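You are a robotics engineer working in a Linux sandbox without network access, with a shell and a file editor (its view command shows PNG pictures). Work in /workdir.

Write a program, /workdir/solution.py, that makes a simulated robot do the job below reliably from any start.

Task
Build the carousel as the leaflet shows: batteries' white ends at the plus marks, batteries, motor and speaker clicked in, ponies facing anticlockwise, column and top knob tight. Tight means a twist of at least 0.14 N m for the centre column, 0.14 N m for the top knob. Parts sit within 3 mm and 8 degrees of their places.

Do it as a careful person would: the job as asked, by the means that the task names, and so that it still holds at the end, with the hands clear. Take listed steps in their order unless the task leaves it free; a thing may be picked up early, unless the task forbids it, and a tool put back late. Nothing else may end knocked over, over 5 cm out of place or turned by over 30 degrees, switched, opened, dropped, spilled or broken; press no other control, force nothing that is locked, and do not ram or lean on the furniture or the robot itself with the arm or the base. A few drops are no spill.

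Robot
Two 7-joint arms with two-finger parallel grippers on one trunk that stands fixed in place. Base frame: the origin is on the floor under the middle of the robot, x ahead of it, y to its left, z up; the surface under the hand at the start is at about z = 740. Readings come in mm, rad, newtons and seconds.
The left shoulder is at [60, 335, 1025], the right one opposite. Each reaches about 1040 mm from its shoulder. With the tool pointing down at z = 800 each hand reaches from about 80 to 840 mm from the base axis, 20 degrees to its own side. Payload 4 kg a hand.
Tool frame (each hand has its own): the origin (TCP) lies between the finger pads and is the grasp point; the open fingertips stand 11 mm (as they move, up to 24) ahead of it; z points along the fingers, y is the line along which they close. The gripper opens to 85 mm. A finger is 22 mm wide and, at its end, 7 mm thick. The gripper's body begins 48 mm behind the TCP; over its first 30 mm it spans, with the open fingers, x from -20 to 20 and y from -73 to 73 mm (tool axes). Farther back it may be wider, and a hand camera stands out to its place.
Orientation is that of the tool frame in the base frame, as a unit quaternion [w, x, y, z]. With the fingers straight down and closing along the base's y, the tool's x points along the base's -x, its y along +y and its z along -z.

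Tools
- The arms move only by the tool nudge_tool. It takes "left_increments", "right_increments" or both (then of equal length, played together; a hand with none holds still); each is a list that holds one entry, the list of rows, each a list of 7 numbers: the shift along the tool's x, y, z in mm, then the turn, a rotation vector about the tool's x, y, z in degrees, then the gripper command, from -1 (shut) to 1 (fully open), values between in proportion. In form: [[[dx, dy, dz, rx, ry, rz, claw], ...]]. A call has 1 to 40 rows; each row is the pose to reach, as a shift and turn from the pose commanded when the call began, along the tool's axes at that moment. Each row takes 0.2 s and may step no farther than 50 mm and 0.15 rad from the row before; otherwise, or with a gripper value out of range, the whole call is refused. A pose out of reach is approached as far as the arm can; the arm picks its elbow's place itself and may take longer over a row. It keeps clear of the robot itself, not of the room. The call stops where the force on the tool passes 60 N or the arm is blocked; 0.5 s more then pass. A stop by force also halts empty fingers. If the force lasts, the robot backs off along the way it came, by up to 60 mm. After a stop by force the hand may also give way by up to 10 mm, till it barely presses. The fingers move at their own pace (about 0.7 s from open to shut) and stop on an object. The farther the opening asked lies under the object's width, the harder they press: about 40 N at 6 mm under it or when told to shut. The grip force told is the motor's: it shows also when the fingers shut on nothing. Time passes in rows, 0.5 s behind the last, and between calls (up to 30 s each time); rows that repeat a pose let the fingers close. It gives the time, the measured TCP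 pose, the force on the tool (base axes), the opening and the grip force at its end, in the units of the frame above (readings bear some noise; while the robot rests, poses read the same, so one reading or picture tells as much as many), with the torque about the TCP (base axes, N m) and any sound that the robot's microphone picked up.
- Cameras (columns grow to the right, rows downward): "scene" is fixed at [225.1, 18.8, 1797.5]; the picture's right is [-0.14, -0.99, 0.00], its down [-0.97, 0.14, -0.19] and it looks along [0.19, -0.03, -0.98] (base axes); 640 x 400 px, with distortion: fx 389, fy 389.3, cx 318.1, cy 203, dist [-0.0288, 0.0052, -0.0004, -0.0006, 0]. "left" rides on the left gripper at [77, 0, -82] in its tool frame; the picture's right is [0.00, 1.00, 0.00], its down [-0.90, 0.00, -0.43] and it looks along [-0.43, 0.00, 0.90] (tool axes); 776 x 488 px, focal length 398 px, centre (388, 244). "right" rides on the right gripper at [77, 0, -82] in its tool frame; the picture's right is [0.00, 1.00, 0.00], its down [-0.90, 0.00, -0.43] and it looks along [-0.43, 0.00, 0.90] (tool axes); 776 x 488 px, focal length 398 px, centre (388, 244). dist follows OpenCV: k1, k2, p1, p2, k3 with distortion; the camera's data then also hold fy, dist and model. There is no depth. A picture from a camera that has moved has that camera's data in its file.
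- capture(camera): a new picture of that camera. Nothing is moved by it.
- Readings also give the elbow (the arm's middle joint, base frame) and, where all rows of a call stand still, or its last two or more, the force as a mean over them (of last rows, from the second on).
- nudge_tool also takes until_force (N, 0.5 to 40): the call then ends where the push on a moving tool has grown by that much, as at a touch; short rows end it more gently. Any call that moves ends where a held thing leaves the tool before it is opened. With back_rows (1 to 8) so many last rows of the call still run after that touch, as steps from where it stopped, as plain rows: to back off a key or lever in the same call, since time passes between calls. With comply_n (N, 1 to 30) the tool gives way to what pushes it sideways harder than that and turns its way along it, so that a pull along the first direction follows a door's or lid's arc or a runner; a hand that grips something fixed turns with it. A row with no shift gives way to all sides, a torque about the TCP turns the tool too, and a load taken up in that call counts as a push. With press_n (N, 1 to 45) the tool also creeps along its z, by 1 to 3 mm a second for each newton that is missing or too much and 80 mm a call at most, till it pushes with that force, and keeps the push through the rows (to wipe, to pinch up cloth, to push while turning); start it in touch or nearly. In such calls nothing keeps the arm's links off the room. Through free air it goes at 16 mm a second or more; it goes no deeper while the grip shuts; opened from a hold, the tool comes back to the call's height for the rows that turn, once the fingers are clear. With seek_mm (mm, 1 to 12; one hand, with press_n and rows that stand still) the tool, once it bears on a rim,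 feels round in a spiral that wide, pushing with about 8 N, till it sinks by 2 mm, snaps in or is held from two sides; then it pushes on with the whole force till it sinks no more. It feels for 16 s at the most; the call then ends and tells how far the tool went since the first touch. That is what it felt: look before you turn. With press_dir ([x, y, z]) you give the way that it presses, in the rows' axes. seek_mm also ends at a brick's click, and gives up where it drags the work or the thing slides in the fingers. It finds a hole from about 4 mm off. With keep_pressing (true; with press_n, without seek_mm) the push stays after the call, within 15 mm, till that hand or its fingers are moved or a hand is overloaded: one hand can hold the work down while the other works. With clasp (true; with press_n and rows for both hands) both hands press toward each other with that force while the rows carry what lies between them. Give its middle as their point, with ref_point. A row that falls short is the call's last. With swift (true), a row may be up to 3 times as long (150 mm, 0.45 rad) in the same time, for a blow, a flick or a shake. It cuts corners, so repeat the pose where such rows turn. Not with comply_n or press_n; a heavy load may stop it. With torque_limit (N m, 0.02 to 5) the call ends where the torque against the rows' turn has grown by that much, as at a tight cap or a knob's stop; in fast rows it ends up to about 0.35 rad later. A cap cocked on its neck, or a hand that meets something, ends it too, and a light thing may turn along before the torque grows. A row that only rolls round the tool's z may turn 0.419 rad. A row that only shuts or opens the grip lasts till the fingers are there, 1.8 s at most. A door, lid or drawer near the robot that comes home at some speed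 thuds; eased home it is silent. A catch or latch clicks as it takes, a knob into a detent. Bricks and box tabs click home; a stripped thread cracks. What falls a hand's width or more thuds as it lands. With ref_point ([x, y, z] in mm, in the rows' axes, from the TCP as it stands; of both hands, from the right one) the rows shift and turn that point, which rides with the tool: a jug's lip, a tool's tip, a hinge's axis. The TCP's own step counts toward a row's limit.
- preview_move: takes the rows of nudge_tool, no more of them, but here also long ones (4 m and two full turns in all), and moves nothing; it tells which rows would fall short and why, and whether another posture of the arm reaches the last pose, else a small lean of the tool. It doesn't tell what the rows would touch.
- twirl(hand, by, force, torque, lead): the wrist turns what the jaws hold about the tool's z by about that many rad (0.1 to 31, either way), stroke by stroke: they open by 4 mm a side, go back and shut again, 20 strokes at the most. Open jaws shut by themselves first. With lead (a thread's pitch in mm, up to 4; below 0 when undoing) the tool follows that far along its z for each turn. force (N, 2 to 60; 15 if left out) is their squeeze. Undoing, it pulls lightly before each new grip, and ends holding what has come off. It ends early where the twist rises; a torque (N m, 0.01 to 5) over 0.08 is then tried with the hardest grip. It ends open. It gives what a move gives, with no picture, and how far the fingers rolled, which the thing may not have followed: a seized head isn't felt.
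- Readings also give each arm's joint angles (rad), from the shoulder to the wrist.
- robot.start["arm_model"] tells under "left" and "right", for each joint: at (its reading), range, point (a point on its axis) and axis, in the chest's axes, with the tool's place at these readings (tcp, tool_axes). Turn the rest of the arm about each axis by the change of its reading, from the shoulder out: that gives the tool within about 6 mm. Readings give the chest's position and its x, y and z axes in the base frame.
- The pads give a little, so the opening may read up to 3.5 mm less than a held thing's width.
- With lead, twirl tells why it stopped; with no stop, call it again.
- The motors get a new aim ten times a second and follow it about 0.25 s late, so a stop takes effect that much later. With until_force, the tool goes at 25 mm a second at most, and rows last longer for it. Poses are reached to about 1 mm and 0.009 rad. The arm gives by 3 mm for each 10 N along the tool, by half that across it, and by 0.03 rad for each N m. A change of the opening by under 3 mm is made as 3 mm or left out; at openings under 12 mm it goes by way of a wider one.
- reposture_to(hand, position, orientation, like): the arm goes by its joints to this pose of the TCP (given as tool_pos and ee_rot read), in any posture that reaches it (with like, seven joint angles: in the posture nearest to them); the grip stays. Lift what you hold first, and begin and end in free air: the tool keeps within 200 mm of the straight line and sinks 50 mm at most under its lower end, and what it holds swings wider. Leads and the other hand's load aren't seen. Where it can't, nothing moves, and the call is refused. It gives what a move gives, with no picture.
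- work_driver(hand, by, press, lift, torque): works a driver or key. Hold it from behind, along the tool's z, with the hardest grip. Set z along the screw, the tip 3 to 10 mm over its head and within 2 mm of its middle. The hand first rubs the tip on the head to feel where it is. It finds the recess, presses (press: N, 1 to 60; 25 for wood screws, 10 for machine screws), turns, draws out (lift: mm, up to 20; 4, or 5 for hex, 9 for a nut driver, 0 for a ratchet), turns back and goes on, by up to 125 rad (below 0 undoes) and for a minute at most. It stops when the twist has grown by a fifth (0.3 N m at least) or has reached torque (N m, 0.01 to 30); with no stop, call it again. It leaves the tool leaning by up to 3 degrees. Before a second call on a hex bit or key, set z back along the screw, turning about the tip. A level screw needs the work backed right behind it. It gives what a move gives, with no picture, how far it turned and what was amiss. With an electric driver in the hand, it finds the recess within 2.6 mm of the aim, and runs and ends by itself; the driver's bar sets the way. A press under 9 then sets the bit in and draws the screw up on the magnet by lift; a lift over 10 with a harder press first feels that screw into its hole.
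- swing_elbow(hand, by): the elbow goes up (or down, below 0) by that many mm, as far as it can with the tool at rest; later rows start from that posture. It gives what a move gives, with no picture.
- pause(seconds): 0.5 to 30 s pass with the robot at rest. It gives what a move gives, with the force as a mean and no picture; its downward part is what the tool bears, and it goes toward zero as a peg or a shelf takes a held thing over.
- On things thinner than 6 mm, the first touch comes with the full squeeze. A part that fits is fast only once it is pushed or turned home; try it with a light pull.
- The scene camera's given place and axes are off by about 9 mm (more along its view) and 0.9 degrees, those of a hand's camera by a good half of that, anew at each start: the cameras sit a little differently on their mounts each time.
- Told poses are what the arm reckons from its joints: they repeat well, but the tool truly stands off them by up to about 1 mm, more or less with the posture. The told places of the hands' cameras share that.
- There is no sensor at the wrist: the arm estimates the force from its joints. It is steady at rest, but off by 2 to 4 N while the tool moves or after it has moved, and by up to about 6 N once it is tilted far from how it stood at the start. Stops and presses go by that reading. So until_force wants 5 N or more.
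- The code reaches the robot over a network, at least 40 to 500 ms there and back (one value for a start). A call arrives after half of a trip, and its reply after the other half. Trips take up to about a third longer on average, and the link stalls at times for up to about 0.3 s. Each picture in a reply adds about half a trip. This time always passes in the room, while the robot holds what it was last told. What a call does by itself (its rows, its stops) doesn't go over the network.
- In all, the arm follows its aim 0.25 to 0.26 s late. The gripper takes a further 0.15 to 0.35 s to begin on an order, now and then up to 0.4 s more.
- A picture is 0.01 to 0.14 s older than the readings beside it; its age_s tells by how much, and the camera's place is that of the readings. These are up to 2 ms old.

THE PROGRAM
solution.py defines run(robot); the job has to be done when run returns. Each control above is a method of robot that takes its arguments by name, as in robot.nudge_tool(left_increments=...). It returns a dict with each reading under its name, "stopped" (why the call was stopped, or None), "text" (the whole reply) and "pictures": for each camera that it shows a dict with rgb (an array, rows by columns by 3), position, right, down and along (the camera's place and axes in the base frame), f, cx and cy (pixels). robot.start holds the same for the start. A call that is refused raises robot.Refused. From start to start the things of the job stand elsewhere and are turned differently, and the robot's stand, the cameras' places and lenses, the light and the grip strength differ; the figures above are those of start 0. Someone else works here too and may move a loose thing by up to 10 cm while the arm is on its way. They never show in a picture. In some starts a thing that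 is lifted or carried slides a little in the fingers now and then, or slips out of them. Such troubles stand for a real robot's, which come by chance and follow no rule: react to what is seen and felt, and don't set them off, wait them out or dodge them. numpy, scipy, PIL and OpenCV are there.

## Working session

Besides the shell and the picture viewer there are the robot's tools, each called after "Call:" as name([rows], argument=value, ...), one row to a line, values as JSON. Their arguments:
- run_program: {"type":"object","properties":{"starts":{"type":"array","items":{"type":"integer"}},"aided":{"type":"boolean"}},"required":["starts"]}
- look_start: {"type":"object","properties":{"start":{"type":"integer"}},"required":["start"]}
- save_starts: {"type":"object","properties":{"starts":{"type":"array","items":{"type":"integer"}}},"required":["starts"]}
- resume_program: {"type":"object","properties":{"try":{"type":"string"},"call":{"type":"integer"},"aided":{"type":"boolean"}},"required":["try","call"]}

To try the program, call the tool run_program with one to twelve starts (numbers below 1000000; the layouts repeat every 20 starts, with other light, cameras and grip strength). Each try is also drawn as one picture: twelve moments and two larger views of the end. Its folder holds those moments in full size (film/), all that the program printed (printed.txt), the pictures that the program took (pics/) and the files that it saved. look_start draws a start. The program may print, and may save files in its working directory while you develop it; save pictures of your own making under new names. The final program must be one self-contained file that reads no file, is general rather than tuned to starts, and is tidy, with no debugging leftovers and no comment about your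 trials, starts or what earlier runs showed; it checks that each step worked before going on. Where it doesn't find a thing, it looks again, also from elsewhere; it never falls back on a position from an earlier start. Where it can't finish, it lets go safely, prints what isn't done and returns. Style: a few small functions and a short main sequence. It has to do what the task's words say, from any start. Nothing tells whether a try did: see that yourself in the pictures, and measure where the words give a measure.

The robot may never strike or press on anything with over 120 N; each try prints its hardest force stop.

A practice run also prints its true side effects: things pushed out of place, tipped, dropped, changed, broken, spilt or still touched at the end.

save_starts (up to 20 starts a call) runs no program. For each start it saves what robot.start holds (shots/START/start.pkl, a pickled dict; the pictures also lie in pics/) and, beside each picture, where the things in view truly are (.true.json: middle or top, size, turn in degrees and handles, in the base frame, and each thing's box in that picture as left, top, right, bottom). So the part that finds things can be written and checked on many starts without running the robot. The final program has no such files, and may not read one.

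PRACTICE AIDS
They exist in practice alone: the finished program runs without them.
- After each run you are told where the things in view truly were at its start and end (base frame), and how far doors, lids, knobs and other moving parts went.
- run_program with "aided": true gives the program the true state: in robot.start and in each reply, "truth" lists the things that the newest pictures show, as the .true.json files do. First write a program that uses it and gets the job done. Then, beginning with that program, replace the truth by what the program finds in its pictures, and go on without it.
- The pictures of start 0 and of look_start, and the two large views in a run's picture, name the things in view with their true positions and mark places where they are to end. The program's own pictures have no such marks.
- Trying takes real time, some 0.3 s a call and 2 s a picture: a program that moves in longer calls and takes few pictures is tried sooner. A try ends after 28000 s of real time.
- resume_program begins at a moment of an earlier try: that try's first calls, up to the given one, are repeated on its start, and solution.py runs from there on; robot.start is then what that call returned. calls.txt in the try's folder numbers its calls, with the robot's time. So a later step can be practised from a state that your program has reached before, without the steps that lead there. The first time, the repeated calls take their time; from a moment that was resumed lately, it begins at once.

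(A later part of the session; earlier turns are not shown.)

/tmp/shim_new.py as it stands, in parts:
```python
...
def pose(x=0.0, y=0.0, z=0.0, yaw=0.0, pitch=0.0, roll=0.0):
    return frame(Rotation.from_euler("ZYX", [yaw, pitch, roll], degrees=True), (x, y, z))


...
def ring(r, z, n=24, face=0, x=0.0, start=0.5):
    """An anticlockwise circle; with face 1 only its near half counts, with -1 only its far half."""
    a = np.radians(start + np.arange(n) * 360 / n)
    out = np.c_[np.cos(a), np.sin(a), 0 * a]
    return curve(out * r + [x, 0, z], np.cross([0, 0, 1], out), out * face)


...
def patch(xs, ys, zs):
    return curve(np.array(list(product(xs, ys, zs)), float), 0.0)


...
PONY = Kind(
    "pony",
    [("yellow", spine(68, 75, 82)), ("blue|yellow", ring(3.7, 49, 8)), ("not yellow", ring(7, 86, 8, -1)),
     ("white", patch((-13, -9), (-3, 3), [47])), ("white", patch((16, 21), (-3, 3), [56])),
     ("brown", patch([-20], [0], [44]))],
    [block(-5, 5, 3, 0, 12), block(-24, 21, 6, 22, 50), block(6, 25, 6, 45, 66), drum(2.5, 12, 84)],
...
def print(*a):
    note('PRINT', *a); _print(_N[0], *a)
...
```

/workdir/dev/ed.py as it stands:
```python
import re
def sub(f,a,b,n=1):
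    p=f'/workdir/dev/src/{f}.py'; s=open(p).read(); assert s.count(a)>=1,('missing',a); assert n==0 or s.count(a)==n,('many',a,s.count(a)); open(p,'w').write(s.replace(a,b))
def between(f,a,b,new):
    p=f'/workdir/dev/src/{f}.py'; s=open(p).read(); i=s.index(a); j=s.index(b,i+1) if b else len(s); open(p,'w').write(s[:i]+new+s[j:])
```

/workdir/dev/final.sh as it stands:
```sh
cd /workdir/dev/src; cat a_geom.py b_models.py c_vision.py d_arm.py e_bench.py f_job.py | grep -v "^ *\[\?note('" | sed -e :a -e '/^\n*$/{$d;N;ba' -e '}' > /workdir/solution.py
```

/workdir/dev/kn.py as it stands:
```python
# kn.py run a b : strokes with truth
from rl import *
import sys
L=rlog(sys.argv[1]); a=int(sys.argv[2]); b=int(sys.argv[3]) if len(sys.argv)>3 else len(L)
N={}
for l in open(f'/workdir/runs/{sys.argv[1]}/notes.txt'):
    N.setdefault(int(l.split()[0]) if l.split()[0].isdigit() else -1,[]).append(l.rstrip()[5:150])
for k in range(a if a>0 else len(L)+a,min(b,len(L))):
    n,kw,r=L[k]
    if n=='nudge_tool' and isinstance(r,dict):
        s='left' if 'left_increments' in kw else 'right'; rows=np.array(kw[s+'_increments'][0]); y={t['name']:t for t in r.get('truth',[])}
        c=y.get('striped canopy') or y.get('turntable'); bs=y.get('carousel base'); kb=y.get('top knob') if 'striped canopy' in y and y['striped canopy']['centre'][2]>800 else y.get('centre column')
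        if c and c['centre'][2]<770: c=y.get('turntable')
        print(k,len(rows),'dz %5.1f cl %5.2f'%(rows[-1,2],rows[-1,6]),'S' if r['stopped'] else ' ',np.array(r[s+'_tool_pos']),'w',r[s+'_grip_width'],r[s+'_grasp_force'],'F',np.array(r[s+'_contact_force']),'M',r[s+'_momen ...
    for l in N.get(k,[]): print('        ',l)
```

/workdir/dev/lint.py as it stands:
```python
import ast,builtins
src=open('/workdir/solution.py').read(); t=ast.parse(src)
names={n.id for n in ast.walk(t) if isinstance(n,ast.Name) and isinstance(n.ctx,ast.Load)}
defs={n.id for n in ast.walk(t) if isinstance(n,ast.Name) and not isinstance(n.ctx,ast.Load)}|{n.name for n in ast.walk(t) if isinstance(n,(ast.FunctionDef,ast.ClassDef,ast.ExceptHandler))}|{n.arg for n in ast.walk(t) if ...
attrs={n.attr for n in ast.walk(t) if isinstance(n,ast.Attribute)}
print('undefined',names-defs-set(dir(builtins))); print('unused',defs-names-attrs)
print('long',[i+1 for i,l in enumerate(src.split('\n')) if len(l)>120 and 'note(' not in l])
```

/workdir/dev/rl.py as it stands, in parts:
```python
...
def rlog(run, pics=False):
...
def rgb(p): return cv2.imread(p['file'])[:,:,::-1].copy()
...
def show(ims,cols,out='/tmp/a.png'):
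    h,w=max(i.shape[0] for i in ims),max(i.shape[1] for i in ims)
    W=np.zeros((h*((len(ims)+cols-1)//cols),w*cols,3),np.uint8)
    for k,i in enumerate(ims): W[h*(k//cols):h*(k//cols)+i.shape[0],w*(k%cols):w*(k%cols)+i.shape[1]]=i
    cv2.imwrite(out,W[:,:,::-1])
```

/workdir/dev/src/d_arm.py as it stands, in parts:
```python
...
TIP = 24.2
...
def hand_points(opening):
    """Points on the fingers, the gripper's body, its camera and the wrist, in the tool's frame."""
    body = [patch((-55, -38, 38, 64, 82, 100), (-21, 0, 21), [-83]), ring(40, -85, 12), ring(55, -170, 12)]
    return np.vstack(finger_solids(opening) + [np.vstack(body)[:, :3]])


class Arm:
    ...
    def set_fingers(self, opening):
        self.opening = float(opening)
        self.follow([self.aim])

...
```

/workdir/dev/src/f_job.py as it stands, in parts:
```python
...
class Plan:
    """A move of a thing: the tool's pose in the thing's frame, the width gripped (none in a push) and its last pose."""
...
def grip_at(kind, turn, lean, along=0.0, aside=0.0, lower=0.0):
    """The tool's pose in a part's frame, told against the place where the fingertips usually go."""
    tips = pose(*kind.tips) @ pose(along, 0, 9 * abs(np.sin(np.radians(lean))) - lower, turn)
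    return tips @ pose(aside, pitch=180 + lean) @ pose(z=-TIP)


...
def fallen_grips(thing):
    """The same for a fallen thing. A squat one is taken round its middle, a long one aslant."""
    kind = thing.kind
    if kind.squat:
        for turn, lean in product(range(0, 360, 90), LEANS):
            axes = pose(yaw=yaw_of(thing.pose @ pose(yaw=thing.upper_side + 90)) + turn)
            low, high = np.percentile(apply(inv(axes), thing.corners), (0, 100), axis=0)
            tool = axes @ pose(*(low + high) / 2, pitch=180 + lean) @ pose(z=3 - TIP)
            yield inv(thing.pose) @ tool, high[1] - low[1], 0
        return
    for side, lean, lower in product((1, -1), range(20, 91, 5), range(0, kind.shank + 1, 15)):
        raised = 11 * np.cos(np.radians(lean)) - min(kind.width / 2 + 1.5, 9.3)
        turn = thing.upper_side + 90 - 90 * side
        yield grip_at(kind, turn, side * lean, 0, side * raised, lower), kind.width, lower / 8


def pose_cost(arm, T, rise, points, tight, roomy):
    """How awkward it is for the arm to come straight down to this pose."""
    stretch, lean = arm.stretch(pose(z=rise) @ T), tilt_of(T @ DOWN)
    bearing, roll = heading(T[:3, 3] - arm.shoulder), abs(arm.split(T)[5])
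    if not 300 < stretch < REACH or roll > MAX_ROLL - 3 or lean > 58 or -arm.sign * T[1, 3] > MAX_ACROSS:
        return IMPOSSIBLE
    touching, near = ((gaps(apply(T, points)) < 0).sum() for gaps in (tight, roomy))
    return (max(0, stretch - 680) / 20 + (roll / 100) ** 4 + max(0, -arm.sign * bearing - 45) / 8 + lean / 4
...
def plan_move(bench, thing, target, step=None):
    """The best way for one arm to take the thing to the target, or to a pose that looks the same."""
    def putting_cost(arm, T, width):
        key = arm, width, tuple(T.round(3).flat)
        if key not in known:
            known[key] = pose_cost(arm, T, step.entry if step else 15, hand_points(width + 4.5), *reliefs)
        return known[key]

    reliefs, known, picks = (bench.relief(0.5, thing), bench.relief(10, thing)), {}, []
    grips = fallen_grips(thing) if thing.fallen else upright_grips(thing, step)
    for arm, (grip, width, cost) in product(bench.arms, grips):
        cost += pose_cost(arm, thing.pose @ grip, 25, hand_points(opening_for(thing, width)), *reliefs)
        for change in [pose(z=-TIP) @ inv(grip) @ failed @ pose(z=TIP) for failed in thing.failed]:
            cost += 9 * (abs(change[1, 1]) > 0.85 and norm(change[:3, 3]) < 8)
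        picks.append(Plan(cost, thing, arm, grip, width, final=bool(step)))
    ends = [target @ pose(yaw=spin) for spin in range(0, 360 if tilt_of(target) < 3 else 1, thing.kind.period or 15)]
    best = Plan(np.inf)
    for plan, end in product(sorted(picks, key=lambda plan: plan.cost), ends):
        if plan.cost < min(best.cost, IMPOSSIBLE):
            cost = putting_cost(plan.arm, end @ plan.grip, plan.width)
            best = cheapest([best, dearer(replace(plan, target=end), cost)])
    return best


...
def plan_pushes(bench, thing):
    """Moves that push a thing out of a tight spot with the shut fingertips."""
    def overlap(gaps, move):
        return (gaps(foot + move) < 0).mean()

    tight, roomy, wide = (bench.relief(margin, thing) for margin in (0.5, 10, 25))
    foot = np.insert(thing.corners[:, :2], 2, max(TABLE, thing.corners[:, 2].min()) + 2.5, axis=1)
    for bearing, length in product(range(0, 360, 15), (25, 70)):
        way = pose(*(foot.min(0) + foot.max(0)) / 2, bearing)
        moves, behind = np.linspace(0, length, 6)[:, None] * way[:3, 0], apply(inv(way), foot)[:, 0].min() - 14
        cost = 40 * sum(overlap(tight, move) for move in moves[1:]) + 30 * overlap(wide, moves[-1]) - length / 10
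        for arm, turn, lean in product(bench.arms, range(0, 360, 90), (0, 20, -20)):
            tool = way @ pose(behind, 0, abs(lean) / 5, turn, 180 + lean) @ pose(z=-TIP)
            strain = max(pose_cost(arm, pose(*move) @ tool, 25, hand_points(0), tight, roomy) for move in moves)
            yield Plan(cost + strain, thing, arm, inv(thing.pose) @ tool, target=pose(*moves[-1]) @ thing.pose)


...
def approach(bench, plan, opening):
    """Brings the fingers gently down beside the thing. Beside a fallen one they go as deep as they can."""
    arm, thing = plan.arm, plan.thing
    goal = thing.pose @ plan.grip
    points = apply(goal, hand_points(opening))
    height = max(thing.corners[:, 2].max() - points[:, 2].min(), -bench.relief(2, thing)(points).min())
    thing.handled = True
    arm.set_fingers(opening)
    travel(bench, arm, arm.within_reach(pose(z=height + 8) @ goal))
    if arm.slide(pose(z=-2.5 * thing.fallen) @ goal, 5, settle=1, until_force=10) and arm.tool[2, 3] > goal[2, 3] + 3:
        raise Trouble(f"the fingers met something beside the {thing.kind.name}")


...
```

```bash
cd /workdir/dev; cat > ks.sh <<'EOF'
python kn.py $1 150 | grep -B1 -A1 " stroke" | grep -v '^--' | awk '/stroke/{s=$0; gsub(/ +/," ",s); printf "%s %s", p, s; next} /sight/{t=$0; gsub(/ +/," ",t); print t; next} /PRINT/{print ""; next} {i=index($0,"|"); p=$1" "substr($0,i)}' | cut -c1-190
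EOF
for r in 216 224 222; do echo == $r; sh ks.sh 059_start$r; done; ./nt 059_start201 325 412 | cut -c1-200
```

```text
== 216
166 | [586.0, 93.0] -105.0 219.0  stroke 5.10 [ 875.8 -129.94] 875.82 False twist 0.06 sight turntable 0.90 0.87 [ 0.12 0.42 0. 0. 0. -0.19]
172 | [587.0, 93.0] -105.0 304.0  stroke 144.87 [ 874.7 -129.93] 875.06 False twist 0.03 sight turntable 0.86 0.87 [ 0.06 -0.24 0. 0. 0. 0. ]
179 | [587.0, 93.0] -106.0 217.0  stroke 144.88 [874.6 57.11] 874.82 False twist 0.02 sight turntable 0.90 0.89 [ 0.26 -0.45 0. 0. 0. -0.14]
184 | [587.0, 93.0] -106.0 31.0  stroke 57.11 [ 873.9 -129.71] 874.30 False twist 0.01 sight turntable 0.90 0.87 [-0.15 0.29 0. 0. 0. -0.11]
190 | [587.0, 93.0] -106.0 116.0  stroke 144.90 [ 874.3 -130.19] 873.53 False twist 0.01 sight turntable 0.88 0.86 [ 0.24 -0.08 0. 0. 0. -0.01]
196 | [587.0, 93.0] -106.0 201.0  stroke 145.37 [ 872.7 -130.46] 872.77 False twist 0.01 sight turntable 0.86 0.88 [-0.39 0.14 0. 0. 0. -0.02]
203 | [587.0, 93.0] -106.0 338.0  stroke 145.08 [871. -80.24] 872.14 False twist 0.26 sight turntable 0.71 0.86 [ 0.24 -0.47 0. 0. 0. -0.17]
209 | [587.0, 93.0] -106.0 339.0  stroke 145.31 [871.2 130.05] 872.14 False twist 0.15 sight turntable 0.89 0.86 [-0.07 0.45 0. 0. 0. -0.01]
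214 | [587.0, 93.0] -106.0 337.0  stroke 130.04 [870.9 85.04] 872.14 False twist 0.11 sight turntable 0.90 0.85 [ 0.13 -0.09 0. 0. 0. -0.14]
219 | [586.0, 92.0] -106.0 336.0  stroke 84.99 [867.8 39.91] 872.14 False twist 0.29
384 | [586.0, 92.0] -106.0 None  stroke 19.83 [ 932. -130.02] 932.38 False twist 0.00 sight canopy 0.55 0.84 [-0.05 -0.05 0. 0. 0. -0.13]
390 | [586.0, 91.0] -106.0 None  stroke 145.05 [ 931.6 -129.87] 931.62 False twist 0.03 sight canopy 0.55 0.86 [-0.41 -0.39 0. 0. 0. -0.17]
397 | [586.0, 91.0] -106.0 None  stroke 144.81 [931.7 69.62] 931.41 False twist 0.00 sight canopy 0.57 0.80 [ 0.23 -0.25 0. 0. 0. 0.13]
402 | [586.0, 91.0] -106.0 None  stroke 69.68 [ 931.1 -129.6] 930.86 False twist 0.01 sight canopy 0.55 0.86 [-0.47 -0.11 0. 0. 0. -0.13]
408 | [586.0, 91.0] -106.0 None  stroke 145.54 [ 929.8 -130.11] 930.09 False twist 0.01 sight canopy 0.55 0.82 [ 0. -0.18 0. 0. 0. -0.07]
415 | [586.0, 91.0] -106.0 None  stroke 144.88 [930.3 108.61] 929.99 False twist 0.00 sight canopy 0.57 0.77 [0.13 0.19 0. 0. 0. 0.06]
420 | [586.0, 90.0] -106.0 None  stroke 108.61 [ 929.3 -130.05] 929.33 False twist 0.01 sight canopy 0.55 0.86 [-0.36 -0.19 0. 0. 0. -0.03]
427 | [586.0, 90.0] -106.0 None  stroke 144.78 [929.7 85.18] 929.16 False twist -0.01 sight canopy 0.55 0.75 [0.5 0.15 0. 0. 0. 0.11]
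432 | [586.0, 90.0] -106.0 None  stroke 85.27 [ 927.9 -130.02] 928.57 False twist 0.01 sight canopy 0.54 0.81 [-0.49 -0.31 0. 0. 0. -0.17]
438 | [586.0, 91.0] -106.0 None  stroke 145.26 [ 926.5 -130.41] 927.80 False twist 0.02 sight canopy 0.55 0.84 [0.26 0.19 0. 0. 0. 0. ]
444 | [586.0, 91.0] -107.0 None  stroke 145.16 [ 925.6 -130.02] 927.04 False twist 0.02 sight canopy 0.54 0.85 [-0.15 0.16 0. 0. 0. -0.09]
451 | [586.0, 91.0] -107.0 None  stroke 144.83 [926. 35.54] 926.73 False twist 0.11 sight canopy 0.54 0.78 [ 0.35 -0.43 0. 0. 0. -0.23]
456 | [586.0, 91.0] -107.0 None  stroke 35.57 [924.5 -9.27] 926.73 False twist 0.09 sight canopy 0.56 0.79 [-0.19 0.29 0. 0. 0. -0.61]
461 | [586.0, 91.0] -107.0 None  stroke -9.64 [921.2 -54.9] 926.73 False twist 0.16 sight canopy 0.54 0.77 [-0.26 -0.01 0. 0. 0. -0.64]
466 | [586.0, 91.0] -107.0 None  stroke -54.99 [915.4 -89.32] 926.73 True twist 0.20 sight canopy 0.53 0.83 [ 0.27 0.53 0. 0. 0. -0.96]
472 | [586.0, 91.0] -107.0 None  stroke 144.87 [915.2 110.48] 926.73 True twist 0.14 sight canopy 0.53 0.68 [ 0.25 -0. 0. 0. 0. -1.62]
477 | [586.0, 92.0] -107.0 None  stroke 110.10 [915.3 75.17] 926.73 True twist 0.15
== 224
171 | [607.0, 182.0] -115.0 84.0  stroke 5.21 [875.9 -50.28] 875.85 False twist 0.01 sight turntable 0.75 0.77 [ 0.16 0.07 0. 0. 0. -0.05]
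177 | [607.0, 182.0] -115.0 61.0  stroke -50.17 [875.7 -73.28] 875.78 False twist 0.00 sight turntable 0.85 0.84 [ 0.13 -0.08 0. 0. 0. 0. ]
183 | [607.0, 182.0] -115.0 146.0  stroke 144.72 [ 875. -129.69] 875.02 False twist 0.00 sight turntable 0.91 0.82 [-0.06 0.14 0. 0. 0. -0.02]
189 | [607.0, 182.0] -115.0 231.0  stroke 145.15 [ 874.9 -130.23] 874.25 False twist 0.01 sight turntable 0.91 0.80 [-0.23 -0.04 0. 0. 0. -0.03]
195 | [607.0, 182.0] -115.0 316.0  stroke 145.22 [ 873.9 -130.05] 873.49 False twist -0.01 sight turntable 0.93 0.78 [ 0. -0.11 0. 0. 0. 0.08]
201 | [607.0, 182.0] -115.0 41.0  stroke 144.82 [ 872.2 -129.93] 872.73 False twist 0.00 sight turntable 0.89 0.80 [0.13 0.03 0. 0. 0. 0. ]
208 | [608.0, 181.0] -116.0 123.0  stroke 145.37 [ 871.8 -142.66] 871.92 False twist 0.32 sight turntable 0.87 0.83 [ 0.74 -0.36 0. 0. 0. -1.43]
214 | [608.0, 181.0] -116.0 121.0  stroke 145.27 [870.9 130.35] 871.92 False twist 0.20
483 | [609.0, 180.0] -117.0 None  stroke 3.05 [ 931. -129.77] 933.63 False twist 0.01 sight canopy 0.55 0.80 [ 0.12 -0.5 0. 0. 0. -0.51]
489 | [609.0, 180.0] -117.0 None  stroke 144.71 [ 933.1 -129.69] 932.87 False twist 0.01 sight canopy 0.55 0.87 [-0.43 -0.13 0. 0. 0. -0.04]
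495 | [609.0, 180.0] -117.0 None  stroke 145.26 [ 932.1 -130.27] 932.10 False twist -0.01 sight canopy 0.55 0.81 [0.03 0.06 0. 0. 0. 0.02]
502 | [609.0, 180.0] -117.0 None  stroke 145.49 [931.9 36.56] 931.80 False twist 0.02 sight canopy 0.54 0.91 [-0.64 0.33 0. 0. 0. -0.01]
507 | [609.0, 180.0] -117.0 None  stroke 36.44 [ 931.3 -129.51] 931.34 False twist 0.00 sight canopy 0.55 0.81 [ 0.63 -0.54 0. 0. 0. 0.04]
514 | [609.0, 180.0] -117.0 None  stroke 144.76 [931.1 122.22] 931.28 False twist 0.02 sight canopy 0.57 0.87 [-0.62 -0.19 0. 0. 0. 0.09]
519 | [608.0, 180.0] -117.0 None  stroke 122.28 [ 930.4 -129.79] 930.58 False twist 0.03 sight canopy 0.54 0.86 [ 0.52 0.85 0. 0. 0. -0.05]
525 | [608.0, 180.0] -117.0 None  stroke 145.12 [ 929.9 -129.73] 929.81 False twist 0.01 sight canopy 0.55 0.84 [-0.2 0.08 0. 0. 0. -0.08]
532 | [608.0, 180.0] -117.0 None  stroke 145.23 [930.2 37.33] 929.51 False twist 0.02 sight canopy 0.54 0.89 [-0.49 -0.15 0. 0. 0. -0.03]
537 | [608.0, 180.0] -117.0 None  stroke 37.37 [ 928.6 -130.1] 929.05 False twist 0.06 sight canopy 0.55 0.83 [0.61 0.23 0. 0. 0. 0.02]
543 | [608.0, 180.0] -117.0 None  stroke 145.03 [ 928.4 -129.79] 928.28 False twist -0.06 sight canopy 0.53 0.86 [-0.11 0.15 0. 0. 0. -0.02]
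550 | [608.0, 180.0] -117.0 None  stroke 144.91 [928.6 51.53] 928.02 False twist 0.03 sight canopy 0.54 0.88 [-0.61 -0.09 0. 0. 0. -0.11]
556 | [608.0, 180.0] -117.0 None  stroke 51.60 [927.5 15.12] 927.92 False twist 0.20 sight canopy 0.54 0.89 [ 0.14 0.16 0. 0. 0. -0.32]
561 | [608.0, 180.0] -118.0 None  stroke 15.18 [926.1 -29.72] 927.92 False twist 0.11 sight canopy 0.53 0.88 [ 0.93 0.01 0. 0. 0. -1.38]
566 | [608.0, 180.0] -118.0 None  stroke -30.33 [926.3 -74.84] 927.92 False twist 0.20 sight canopy 0.51 0.81 [-0.03 -0.23 0. 0. 0. -0.72]
572 | [609.0, 180.0] -118.0 None  stroke 144.42 [916.5 109.86] 927.92 True twist 0.14
== 222
219 | [614.0, -86.0] -92.0 121.0  stroke 4.64 [ 875.4 -129.54] 875.73 False twist 0.00 sight turntable 0.88 0.91 [ 0.06 -0.11 0. 0. 0. -0.09]
226 | [613.0, -87.0] -92.0 9.0  stroke 145.14 [875.4 32.12] 875.41 False twist -0.01 sight turntable 0.80 0.91 [-0.79 -0.33 0. 0. 0. -0.34]
231 | [613.0, -86.0] -92.0 207.0  stroke 32.04 [ 874.8 -129.84] 874.96 False twist 0.03 sight turntable 0.88 0.89 [ 0.39 -0.37 0. 0. 0. -0.09]
237 | [613.0, -86.0] -92.0 293.0  stroke 144.96 [ 873.9 -129.77] 874.20 False twist 0.07 sight turntable 0.88 0.89 [-0.02 0.03 0. 0. 0. 0. ]
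244 | [614.0, -86.0] -92.0 252.0  stroke 144.62 [873.6 104.49] 874.09 False twist 0.00 sight turntable 0.87 0.91 [ 0.29 0.31 0. 0. 0. -0. ]
249 | [613.0, -87.0] -92.0 16.0  stroke 104.33 [ 873.1 -129.91] 873.44 False twist 0.03 sight turntable 0.90 0.91 [-1.18 -0.23 0. 0. 0. 0.81]
255 | [613.0, -86.0] -92.0 103.0  stroke 144.73 [ 871.7 -129.79] 872.67 False twist -0.12 sight turntable 0.89 0.91 [ 0.82 0.54 0. 0. 0. -0.13]
262 | [614.0, -86.0] -87.0 238.0  stroke 145.06 [871.1 -99.78] 871.99 False twist 0.15 sight turntable 0.78 0.87 [ 0.69 -0.47 0. 0. 0. 4.16]
268 | [614.0, -86.0] -88.0 238.0  stroke 145.43 [870.4 100.59] 871.99 False twist 0.19 sight turntable 0.91 0.88 [ 0.24 0.06 0. 0. 0. -0.09]
273 | [613.0, -87.0] -88.0 237.0  stroke 100.17 [869.6 55.37] 871.99 False twist 0.13 sight turntable 0.91 0.92 [-0.92 0.11 0. 0. 0. -0.2 ]
278 | [612.0, -87.0] -88.0 237.0  stroke 55.37 [870.2 10.57] 871.99 False twist 0.17 sight turntable 0.58 0.91 [-0.93 0.13 0. 0. 0. -0.84]
283 | [612.0, -87.0] -90.0 236.0  stroke 10.20 [870.4 -34.32] 871.99 False twist 0.14 sight turntable 0.70 0.91 [-0.86 0.58 0. 0. 0. -1.22]
288 | [611.0, -85.0] -91.0 236.0  stroke -34.84 [870.9 -79.3] 871.99 False twist 0.21
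496 | [611.0, -85.0] -91.0 None  stroke 3.95 [932.8 -19.77] 932.93 False twist 0.03 sight canopy 0.57 0.91 [ 0.21 -0.18 0. 0. 0. 0.14]
502 | [611.0, -85.0] -91.0 None  stroke -19.61 [ 932.5 -113.56] 932.67 False twist 0.03 sight canopy 0.55 0.85 [-0.03 -0.57 0. 0. 0. -0.03]
508 | [611.0, -85.0] -91.0 None  stroke 145.02 [ 932.5 -129.62] 931.91 False twist 0.03 sight canopy 0.51 0.86 [-0.24 -0.02 0. 0. 0. -0.03]
515 | [611.0, -85.0] -91.0 None  stroke 145.51 [931. 104.46] 931.79 False twist 0.01 sight canopy 0.53 0.84 [0.17 0.2 0. 0. 0. 0.11]
520 | [611.0, -85.0] -91.0 None  stroke 104.54 [ 930.3 -130.02] 931.14 False twist 0.02 sight canopy 0.52 0.85 [-0.48 -0.05 0. 0. 0. -0.09]
527 | [611.0, -85.0] -91.0 None  stroke 145.00 [930.4 1.73] 930.74 False twist 0.04 sight canopy 0.56 0.89 [0.13 0.04 0. 0. 0. 0.03]
533 | [611.0, -85.0] -91.0 None  stroke 1.84 [ 929.6 -134.25] 930.37 False twist 0.03 sight canopy 0.52 0.88 [-0.11 -0.28 0. 0. 0. -0.06]
539 | [611.0, -86.0] -91.0 None  stroke 144.82 [ 928.8 -129.66] 929.60 False twist 0.03 sight canopy 0.52 0.81 [ 0.07 -0.21 0. 0. 0. -0.05]
545 | [611.0, -86.0] -91.0 None  stroke 144.98 [ 928.1 -129.88] 928.84 False twist 0.01 sight canopy 0.52 0.77 [-0.52 0.29 0. 0. 0. 0.05]
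551 | [611.0, -86.0] -91.0 None  stroke 145.15 [ 927.3 -130.13] 928.07 False twist 0.10 sight canopy 0.51 0.88 [ 0.33 -0.2 0. 0. 0. -0.05]
557 | [611.0, -86.0] -91.0 None  stroke 145.61 [928.6 100.3] 928.07 False twist 0.03 sight canopy 0.55 0.85 [ 0.02 -0.03 0. 0. 0. 0.1 ]
562 | [611.0, -86.0] -91.0 None  stroke 100.40 [928.4 55.54] 928.07 False twist -0.04 sight canopy 0.52 0.89 [-0.11 -0.16 0. 0. 0. -0.08]
568 | [611.0, -86.0] -91.0 None  stroke 55.48 [927.6 12.44] 927.95 False twist 0.03 sight canopy 0.55 0.92 [ 0.02 0.22 0. 0. 0. -0.06]
573 | [611.0, -86.0] -91.0 None  stroke 12.29 [ 927.4 -129.5] 927.56 False twist -0.09 sight canopy 0.53 0.83 [ 0.08 -0.06 0. 0. 0. -0.09]
580 | [611.0, -86.0] -91.0 None  stroke 144.89 [927.2 2.48] 927.16 False twist 0.13 sight canopy 0.53 0.90 [-0.06 0.17 0. 0. 0. -0.25]
585 | [611.0, -86.0] -91.0 None  stroke 2.54 [925.2 -42.47] 927.16 False twist 0.10 sight canopy 0.55 0.92 [ 0.17 -0.15 0. 0. 0. -0.73]
590 | [611.0, -86.0] -92.0 None  stroke -43.06 [922.5 -87.87] 927.16 False twist 0.01 sight canopy 0.53 0.86 [-0.25 0.29 0. 0. 0. -0.54]
596 | [611.0, -86.0] -92.0 None  stroke 145.33 [924.3 100.03] 927.16 False twist 0.12 sight canopy 0.51 0.83 [ 0.35 -0.11 0. 0. 0. -0.39]
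601 | [611.0, -85.0] -92.0 None  stroke 100.04 [915.1 65.73] 927.16 True twist 0.16 sight canopy 0.48 0.91 [ 0.25 0.11 0. 0. 0. -2.26]
606 | [612.0, -85.0] -92.0 None  stroke 65.35 [914.5 30.4] 927.16 True twist -0.11 sight canopy 0.47 0.85 [ 0.77 0.02 0. 0. 0. -3.15]
611 | [612.0, -85.0] -92.0 None  stroke 30.01 [924.5 -14.72] 927.16 False twist 0.11 sight canopy 0.55 0.90 [-0.49 0.23 0. 0. 0. -0.4 ]
616 | [612.0, -85.0] -92.0 None  stroke -14.71 [922.1 -59.76] 927.16 False twist 0.28 sight canopy 0.54 0.85 [ 0.31 -0.09 0. 0. 0. -0.34]
621 | [611.0, -84.0] -92.0 None  stroke -59.99 [915.1 -94.41] 927.16 True twist 0.27
 325 plan pony left 3.00 True 5 [438. 244. 837. -0. 0. 32.] [626. -35. 866. -0. 0. 109.]
 331 gripped pony 4.80 21.1
 334 > stopped in row 16 (left hand): the held thing left the tool
 334 PRINT Trouble: the pony slipped out of the fingers.
 345 round pony 0.61 0.95 [488.77 42.63 744.87] 88.95
 347 plan pony left 91.02 False 0.00 [ 543. -38. 767. 0. -0. -112.] [ 508. 23. 767. 0. -0. -115.]
 358 round pony 0.60 0.91 [489.74 42.15 745.68] 87.41
 361 PRINT Trouble: the fingers met something beside the pony.
 371 round pony 0.52 0.83 [489.73 42.28 745.47] 87.32
 374 plan pony left 111.05 False 0.00 [ 544. -38. 767. 0. -0. -112.] [ 509. 22. 767. 0. -0. -115.]
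 382 round pony 0.60 0.90 [489.76 42.4 745.48] 87.40
 385 PRINT Trouble: the fingers met something beside the pony.
 395 round pony 0.55 0.83 [490.05 42.37 745.36] 87.24
 398 plan pony left 131.02 False 0.00 [ 544. -38. 767. 0. -0. -112.] [ 509. 22. 767. 0. -0. -115.]
 406 round pony 0.57 0.88 [489.73 42.23 745.02] 87.00
 409 PRINT Trouble: the fingers met something beside the pony.
```

View /workdir/runs/059_start201/film.png

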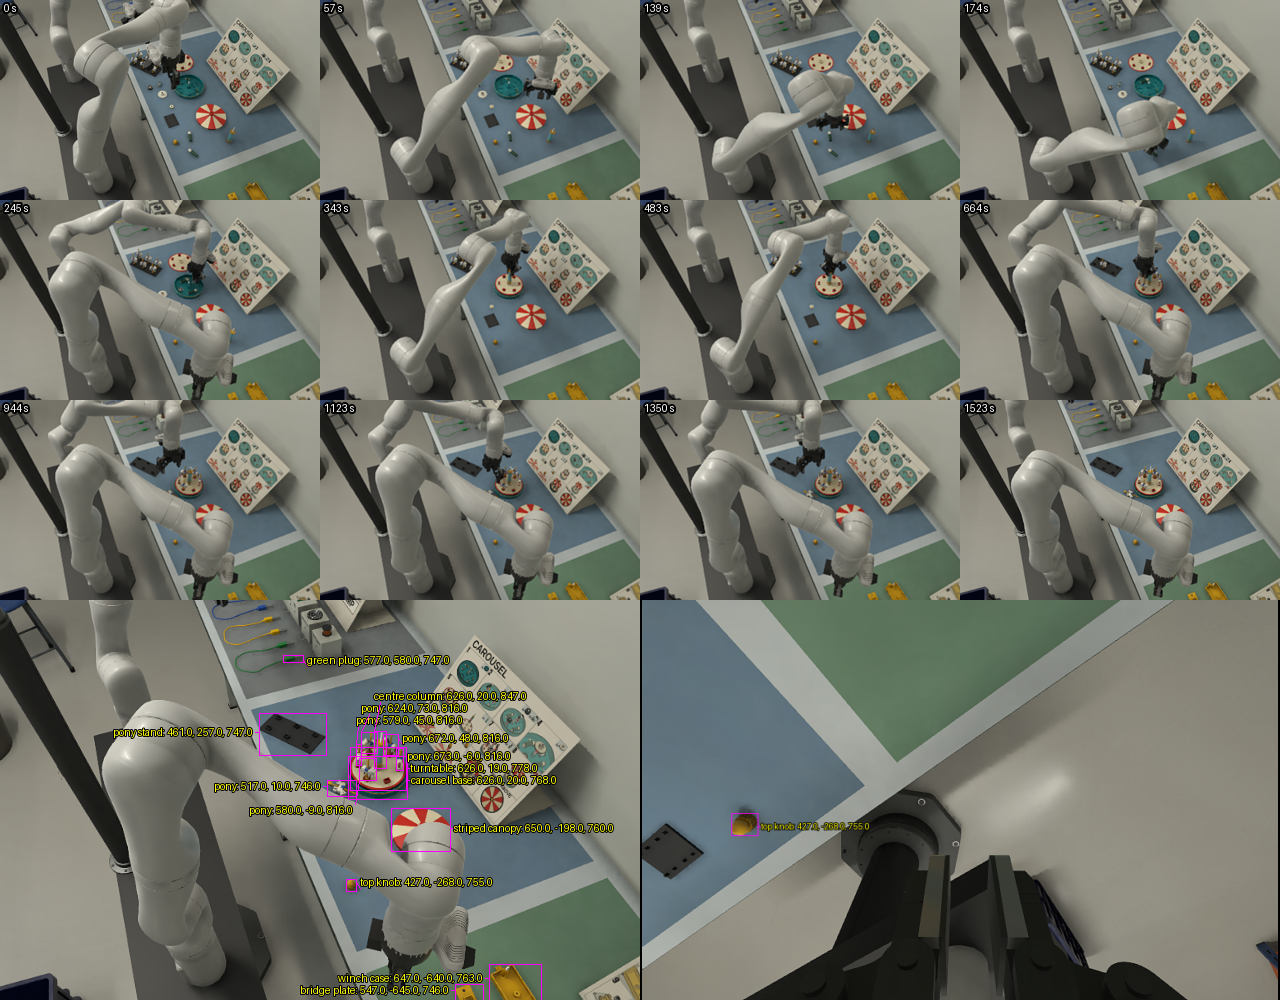

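```bash
cd /workdir/dev && python kn.py 059_start201 357 364 | cut -c1-200; python kn.py 059_start201 383 387 | cut -c1-200; python kn.py 059_start201 529 533 | cut -c1-200; ./nt 059_start201 412 535 | grep plan | cut -c1-200; cat pm.py; python - <<'EOF'
from rl import *
L=rlog('059_start201')
ims=[rgb(p) for k in range(350,359) if isinstance(L[k][2],dict) for p in L[k][2]['pictures'].values()]
show(ims[-4:],2)
print([t for t in L[358][2]['truth'] if t['name']=='pony'])
for k in (359,360,361): print(k, L[k][2]['left_joint angles'], L[k][2]['left_ee_rot'], L[k][2]['left_moment'], np.array(L[k][1]['left_increments'][0])[[0,-1]])
EOF
```

```text
357 15 dz   0.8 cl  0.88   [514.3  20.9 889.9] w 80.0 0.1 F [-1.9  0.7  0. ] M 0.02 | [626.0, 19.0] -88.0 284.0
         round pony 0.60 0.91 [489.74  42.15 745.68] 87.41
         round pony 0.60 0.91 [489.74  42.15 745.68] 87.41
         round pony 0.60 0.91 [489.74  42.15 745.68] 87.41
         round pony 0.60 0.91 [489.74  42.15 745.68] 87.41
359 1 dz   0.0 cl -1.00   [514.3  20.9 890. ] w 0.0 19.2 F [-1.8  0.7  0. ] M 0.02 | [626.0, 19.0] -88.0 284.0
360 36 dz 101.8 cl -1.00   [544.4 -36.1 787.7] w 0.0 19.0 F [-1.8  0.3 -1.2] M 0.09 | [626.0, 19.0] -88.0 284.0
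361 5 dz  18.8 cl -1.00 S [546.9 -37.9 778.8] w 0.0 18.4 F [-1.8  1.3 -0.4] M 0.12 | [626.0, 19.0] -88.0 284.0
         PRINT Trouble: the fingers met something beside the pony.
362 1 dz   0.0 cl -0.69   [547.  -37.8 778.8] w 12.7 0.1 F [-1.6  1.1 -0.6] M 0.12 | [626.0, 19.0] -88.0 284.0
363 2 dz -35.6 cl -0.69   [547.5 -37.8 814.8] w 12.7 0.1 F [-1.6  0.7 -0.3] M 0.18 | [626.0, 19.0] -88.0 284.0
383 1 dz   0.0 cl -1.00   [515.   20.4 890.4] w 0.0 19.5 F [-2.1 -0.3  0.1] M 0.07 | [626.0, 19.0] -88.0 284.0
384 36 dz 103.2 cl -1.00   [544.2 -38.3 786.3] w 0.0 19.7 F [-2.6  0.7 -0.1] M 0.1 | [626.0, 19.0] -88.0 284.0
385 6 dz  22.1 cl -1.00 S [546.  -37.9 774. ] w 0.0 18.8 F [-3.1  0.   1.4] M 0.11 | [626.0, 19.0] -88.0 284.0
         PRINT Trouble: the fingers met something beside the pony.
386 1 dz   0.0 cl -0.69   [546.2 -38.7 774.3] w 12.7 0.0 F [-3.4  0.5  0.3] M 0.11 | [626.0, 19.0] -88.0 284.0
529 1 dz   0.0 cl -1.00   [515.3  19.9 890.5] w 0.0 15.9 F [-2.8  0.8  0.8] M 0.04 | [626.0, 19.0] -88.0 284.0
530 36 dz 102.7 cl -1.00   [543.8 -38.8 787.8] w 0.0 15.5 F [-2.3  0.9 -0.4] M 0.13 | [626.0, 19.0] -88.0 284.0
531 6 dz  24.0 cl -1.00 S [546.6 -40.1 772.2] w 0.0 15.6 F [-2.8  1.3 -0.7] M 0.09 | [626.0, 19.0] -88.0 284.0
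         PRINT Trouble: the fingers met something beside the pony.
         PRINT Giving up, as 9 tries did not work. Not done: pony, canopy, collar, top knob.
532 1 dz   0.0 cl -0.69   [546.6 -40.1 772.3] w 12.7 0.1 F [-2.8  1.2 -1.6] M 0.11 | [626.0, 19.0] -88.0 284.0
 422 plan pony left 151.02 False 0.00 [ 544. -38. 767. 0. -0. -112.] [ 509. 22. 767. 0. -0. -115.]
 446 plan pony left 171.02 False 0.00 [ 544. -38. 767. 0. -0. -112.] [ 509. 22. 767. 0. -0. -115.]
 470 plan pony right 182.22 False 5 [547. -26. 771. 28. 24. -82.] [ 519. -103. 830. 7. -50. -19.]
 496 plan pony left 151.02 False 0.00 [ 544. -38. 767. 0. -0. -112.] [ 509. 22. 767. 0. -0. -115.]
 520 plan pony left 171.02 False 0.00 [ 544. -38. 767. 0. -0. -112.] [ 509. 22. 767. 0. -0. -115.]
import sys,glob
from PIL import Image, ImageDraw
run=sys.argv[1]; a,b=int(sys.argv[2]),int(sys.argv[3]); st=int(sys.argv[4]) if len(sys.argv)>4 else 1
cols=int(sys.argv[5]) if len(sys.argv)>5 else 4
fs=[f for f in sorted(glob.glob(f'/workdir/runs/{run}/pics/*.png')) if a<=int(f.split('/')[-1].split('_')[0])<=b][::st]
w=1600//cols; h=w*488//776
W=Image.new('RGB',(w*cols,h*((len(fs)+cols-1)//cols)))
for k,f in enumerate(fs):
    i=Image.open(f).convert('RGB').resize((w,h),Image.LANCZOS); ImageDraw.Draw(i).text((3,3),f.split('/')[-1],fill=(255,255,0))
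    W.paste(i,(w*(k%cols),h*(k//cols)))
W.save(sys.argv[6] if len(sys.argv)>6 else '/tmp/a.png')
[{'name': 'pony', 'centre': [579.0, 45.0, 816.0], 'size': [48.0, 12.0, 84.0], 'yaw': -117.0, 'tilt': 0, 'foot_top_z': [774.0, 858.0]}, {'name': 'pony', 'centre': [517.0, 10.0, 746.0], 'size': [48.0, 12.0, 84.0], 'yaw': -139.0, 'tilt': 90, 'foot_top_z': [740.0, 752.0]}, {'name': 'pony', 'centre': [673.0, -6.0, 816.0], 'size': [48.0, 12.0, 84.0], 'yaw': 61.0, 'tilt': 0, 'foot_top_z': [774.0, 858.0]}, {'name': 'pony', 'centre': [672.0, 48.0, 816.0], 'size': [48.0, 12.0, 84.0], 'yaw': 122.0, 'tilt': 0, 'foot_top_z': [774.0, 858.0]}, {'name': 'pony', 'centre': [624.0, 73.0, 816.0], 'size': [48.0, 12.0, 84.0], 'yaw': -177.0, 'tilt': 0, 'foot_top_z': [774.0, 858.0]}, {'name': 'pony', 'centre': [580.0, -9.0, 816.0], 'size': [48.0, 12.0, 84.0], 'yaw': -57.0, 'tilt': 0, 'foot_top_z': [774.0, 858.0]}]
359 [0.998, 0.787, 0.757, 1.375, -0.553, 1.192, -1.923] [0.001, 0.646, 0.764, -0.001] [-0.08, -0.24, 0.02] [[-0.  0.  0.  0.  0. -0. -1.]
 [-0.  0.  0.  0.  0. -0. -1.]]
360 [0.414, 0.998, -0.375, 1.175, 0.237, 1.018, 1.887] [-0.044, -0.249, 0.967, -0.035] [-0.16, -0.25, 0.09] [[  -2.      0.66    3.28    0.14   -0.16    8.09   -1.  ]
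 [ -61.96   20.45  101.8     7.64    1.43 -109.36   -1.  ]]
361 [0.419, 1.011, -0.37, 1.18, 0.246, 0.991, 1.878] [-0.038, -0.25, 0.967, -0.036] [-0.33, -0.15, 0.12] [[-0.48  0.02  4.71  0.04  0.04 -0.05 -1.  ]
 [-1.92  0.08 18.84  0.16  0.15 -0.19 -1.  ]]
```

View /tmp/a.png

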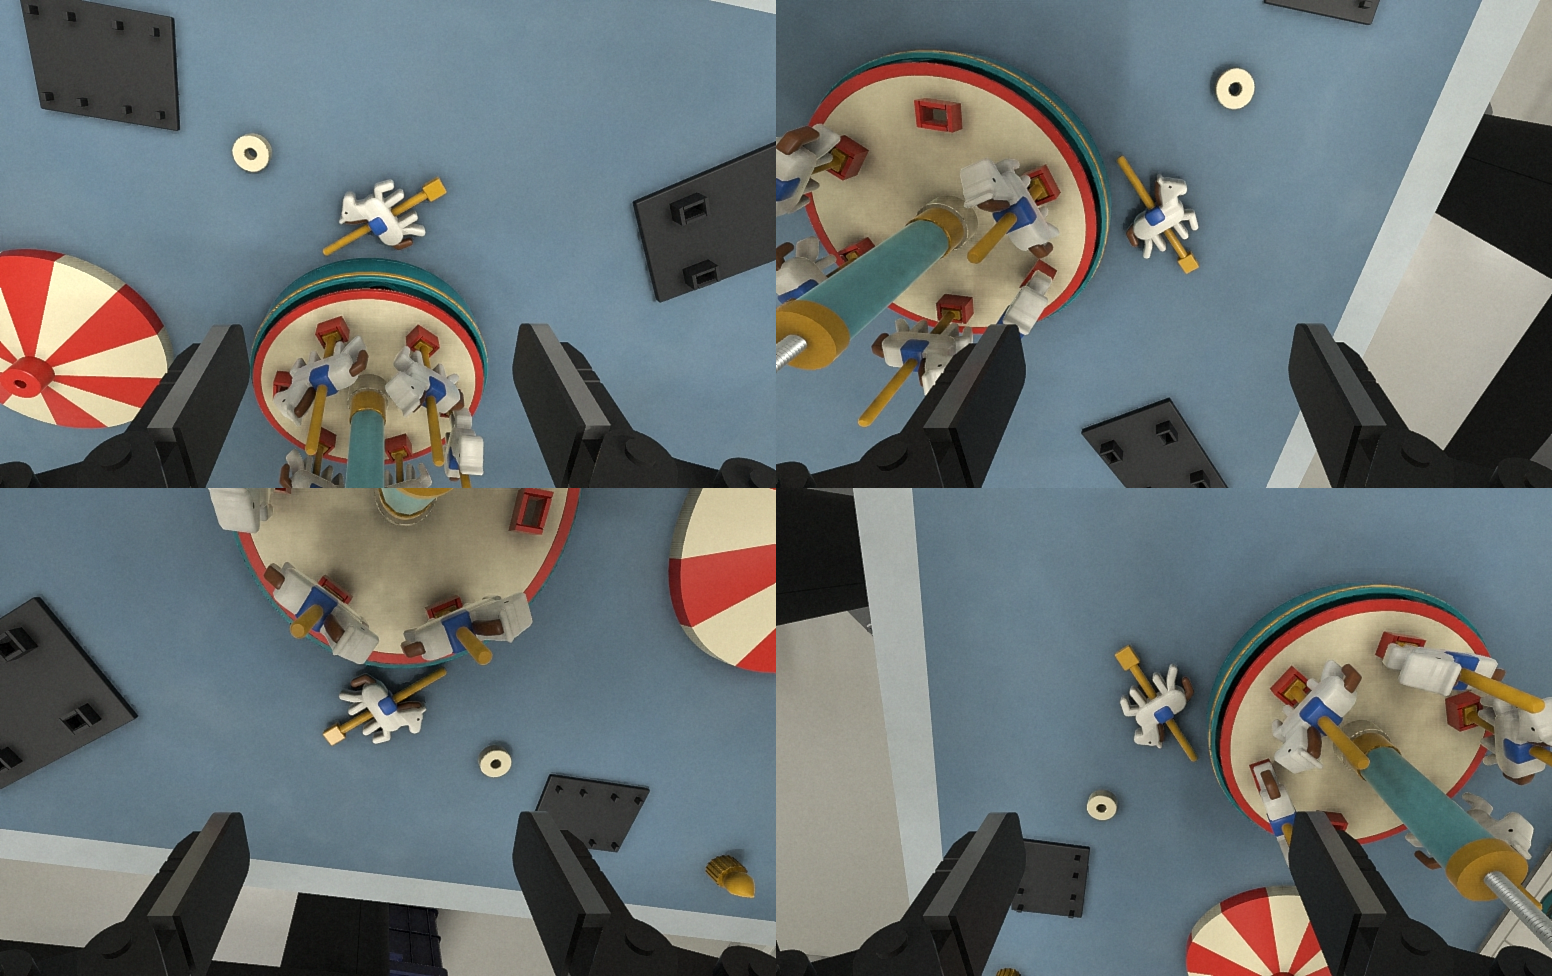

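```bash
cd /workdir/dev && grep -n "def finger_solids" -A14 src/*.py | cut -c1-170; cat > /tmp/e3.py <<'EOF'
from ed import *
sub('d_arm','''    body = [patch((-55, -38, 38, 64, 82, 100), (-21, 0, 21), [-83]), ring(40, -85, 12), ring(55, -170, 12)]
''','''    body = [patch((-55, 64, 82, 100), (-21, 0, 21), [-83]), ring(55, -170, 12)]
    body += [ring(r, -83, r) for r in (25, 31, 37, 43)]
''')
sub('f_job','''    """The same for a fallen thing. A squat one is taken round its middle, a long one aslant."""''',
'''    """The same for a fallen thing: a squat one round its middle, a long one aslant, a pony also by its foot."""''')
sub('f_job','''        yield grip_at(kind, turn, side * lean, 0, side * raised, lower), kind.width, lower / 8
''','''        yield grip_at(kind, turn, side * lean, 0, side * raised, lower), kind.width, lower / 8
        if kind is PONY and lean == 90:
            yield grip_at(kind, turn, side * lean, 0, side * raised, 63), 8.5, 8


def failure_cost(thing, grip):
    """A cost for each time that about this pose of the tool has failed on the thing."""
    changes = [pose(z=-TIP) @ inv(grip) @ failed @ pose(z=TIP) for failed in thing.failed]
    return 9 * sum(abs(change[1, 1]) > 0.85 and norm(change[:3, 3]) < 8 for change in changes)
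''')
sub('f_job','''        for change in [pose(z=-TIP) @ inv(grip) @ failed @ pose(z=TIP) for failed in thing.failed]:
            cost += 9 * (abs(change[1, 1]) > 0.85 and norm(change[:3, 3]) < 8)
        picks.append(Plan(cost, thing, arm, grip, width, final=bool(step)))
''','''        picks.append(Plan(cost + failure_cost(thing, grip), thing, arm, grip, width, final=bool(step)))
''')
sub('f_job','''            strain = max(pose_cost(arm, pose(*move) @ tool, 25, hand_points(0), tight, roomy) for move in moves)
''','''            strain = max(pose_cost(arm, pose(*move) @ tool, 25, hand_points(0), tight, roomy) for move in moves)
            strain += 4 * failure_cost(thing, inv(thing.pose) @ tool)
''')
sub('f_job','''    thing.handled = True
    arm.set_fingers(opening)
''','''    thing.handled = True
    thing.failed.append(plan.grip)
    arm.set_fingers(opening)
''')
sub('f_job','''    arm, thing = plan.arm, plan.thing
    thing.failed.append(plan.grip)
    approach(''','''    arm, thing = plan.arm, plan.thing
    approach(''')
EOF
PYTHONPATH=. python /tmp/e3.py && sh final.sh && python lint.py; cat t_fake.py | head -80; ls tests; cat tests/drop.py
```

```text
src/c_vision.py:19:def finger_solids(opening):
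src/c_vision.py-20-    """The pads and the links behind them, in the tool's frame."""
src/c_vision.py-21-    y, tip = opening / 2, 24.2 - max(0.0, opening - 25) ** 2 / 280
src/c_vision.py-22-    pad = patch((-11, 0, 11), (y, y + 7), (tip, tip - 38))[:, :3]
src/c_vision.py-23-    back = patch((-8, 8), [y + 12.5], (tip - 6, tip - 38))[:, :3]
src/c_vision.py-24-    corners = [(y, tip - 37), (y + 14, tip - 37), (y + 25, tip - 41), (y + 31, tip - 46),
src/c_vision.py-25-               (48 + 0.6 * y, -42), (64 + 0.3 * y, -62), (5, -62)]
src/c_vision.py-26-    links = [(x, *yz) for x in (-16, -8, 0, 8, 16) for yz in corners]
src/c_vision.py-27-    return [np.array(solid) * (1, side, 1) for solid in (np.vstack([pad, back]), links) for side in (1, -1)]
src/c_vision.py-28-
src/c_vision.py-29-
src/c_vision.py-30-class View:
src/c_vision.py-31-    """A picture of a hand camera. The camera's told place is steadier than the tool's, so it gives that too."""
src/c_vision.py-32-
src/c_vision.py-33-    def __init__(self, arm, picture):
undefined set()
unused {'__init__', '_', 'run'}
long []
# kinematic stand-in for the robot: checks planning and motion code on the true layouts
from rl import *
import json, sys, types, time
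os.makedirs('/tmp/fake',exist_ok=True); os.chdir('/tmp/fake')
exec(open('/workdir/solution.py').read())
NAMES={'carousel base':(BASE,90),'crown gear':(GEAR,0),'turntable':(TURNTABLE,0),'pony':(PONY,0),'striped canopy':(CANOPY,30),'collar':(COLLAR,0),'battery':(BATTERY,90),'carousel motor':(MOTOR,-90),'speaker':(SPEAKER,0),'centre column':(COLUMN,0),'top knob':(KNOB,0)}
def layout(s):
    out=[]
    for f in glob.glob(f'/workdir/shots/{s}/pics/*.true.json'):
        for t in json.load(open(f))['things']:
            if t['name'] in NAMES:
                k,o=NAMES[t['name']]; T=pose(*t['centre'][:2],t['foot_top_z'][0],t['yaw']+o)@pose(-6.45*(k is MOTOR))
                if not any(x.kind is k and apart(x.pose,T)<3 for x in out): out.append(Thing(k,T,k is BASE))
    return out
if __name__=='__main__':
  for s in range(20):
    r=types.SimpleNamespace(start=pickle.load(open(f'/workdir/shots/{s}/start.pkl','rb'))); b=Bench(r); b.things=layout(s); line_=[]
    for st in STEPS:
        seat=b.built(st.anchor).pose@st.seat
        op=[(plan_move(b,t,seat,st.entry,st.kind.period,[0] if st.fastening=='screw' else LEANS),t) for t in b.loose(st.kind)]
        if not op: line_.append('-'); continue
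        p,t=min(op,key=lambda o:o[0].cost)
        if p.arm is None: line_.append('none'); continue
        line_.append(f"{st.kind.name.split()[-1][:3]}:{p.arm.side[0] if p.arm else '?'}{p.cost:.0f}"+(f"/{180-tilt_of(p.grip):.0f}" if tilt_of(p.grip)<179 else '')); t.pose=p.target; t.built=True
    print(s,[int(norm((a.shoulder-b.built(BASE).pose[:3,3])[:2])) for a in b.arms],[int(a.split(a.aim)[5]) for a in b.arms],[int(-a.sign*np.degrees(a.reading('joint angles')[6])) for a in b.arms],*line_)
drag.py
drop.py
old_drop.py
repost.py
tw_head.py
twist.py
twist2.py
twist3.py
twist4.py
twist5.py
twist6.py


_pick = pick; _D = dict(count={}, left=None, arm=None, rng=None)
def pick(bench, plan):
    _D['left'] = None
    _pick(bench, plan)
    thing = plan.thing; kind = thing.kind
    if _D['rng'] is None: _D['rng'] = np.random.default_rng(int(abs(bench.home[1, 3]) * 100))
    if not getattr(thing, 'dropped', 0) and _D['count'].get(kind, 0) < (4 if kind is PONY else 1) and kind.name in DROP_KINDS and (kind.count == 1 or _D['rng'].random() < 0.67):
        _D['count'][kind] = _D['count'].get(kind, 0) + 1; thing.dropped = 1
        rows = apart(thing.pose, plan.target) / 18 + (plan.target[2, 3] - TABLE) / 15 + (10 if kind is PONY else 4)
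        _D['left'], _D['arm'] = int(_D['rng'].uniform(0, rows)), plan.arm
class _Dropper:
    def __init__(s, robot): s.r = robot
    def __getattr__(s, name): return getattr(s.r, name)
    def nudge_tool(s, **kw):
        arm = _D['arm']
        if _D['left'] is None or not arm.load or list(kw) != [arm.side + '_increments']: return s.r.nudge_tool(**kw)
        key = arm.side + '_increments'; rows = kw[key][0]; k = _D['left']
        if k >= len(rows):
            _D['left'] -= len(rows); return s.r.nudge_tool(**kw)
        _D['left'] = None; rows = [list(r) for r in (rows + [rows[-1]] * 5)[:k + 5]]
        for r in rows[k:]: r[6] = max(14, arm.width + 8) / 42.5 - 1
        note('TESTDROP', arm.load.kind.name)
        s.r.nudge_tool(**{key: [rows]})
        return s.r.nudge_tool(**{key: [[[0, 0, 0, 0, 0, 0, -1]]]})
_persist = persist
def persist(bench, action, *arguments):
    try: return _persist(bench, action, *arguments)
    except Failure as f:
        print('STEP FAILED', f); _D['fails'] = _D.get('fails', 0) + 1
        if _D['fails'] > 1 or action is not fit_part or arguments[0].kind in (TURNTABLE, CANOPY, COLUMN): raise
_run0 = run
def run(robot): _run0(_Dropper(robot))
DROP_KINDS = [k.name for k in PARTS if k is not BASE]
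```

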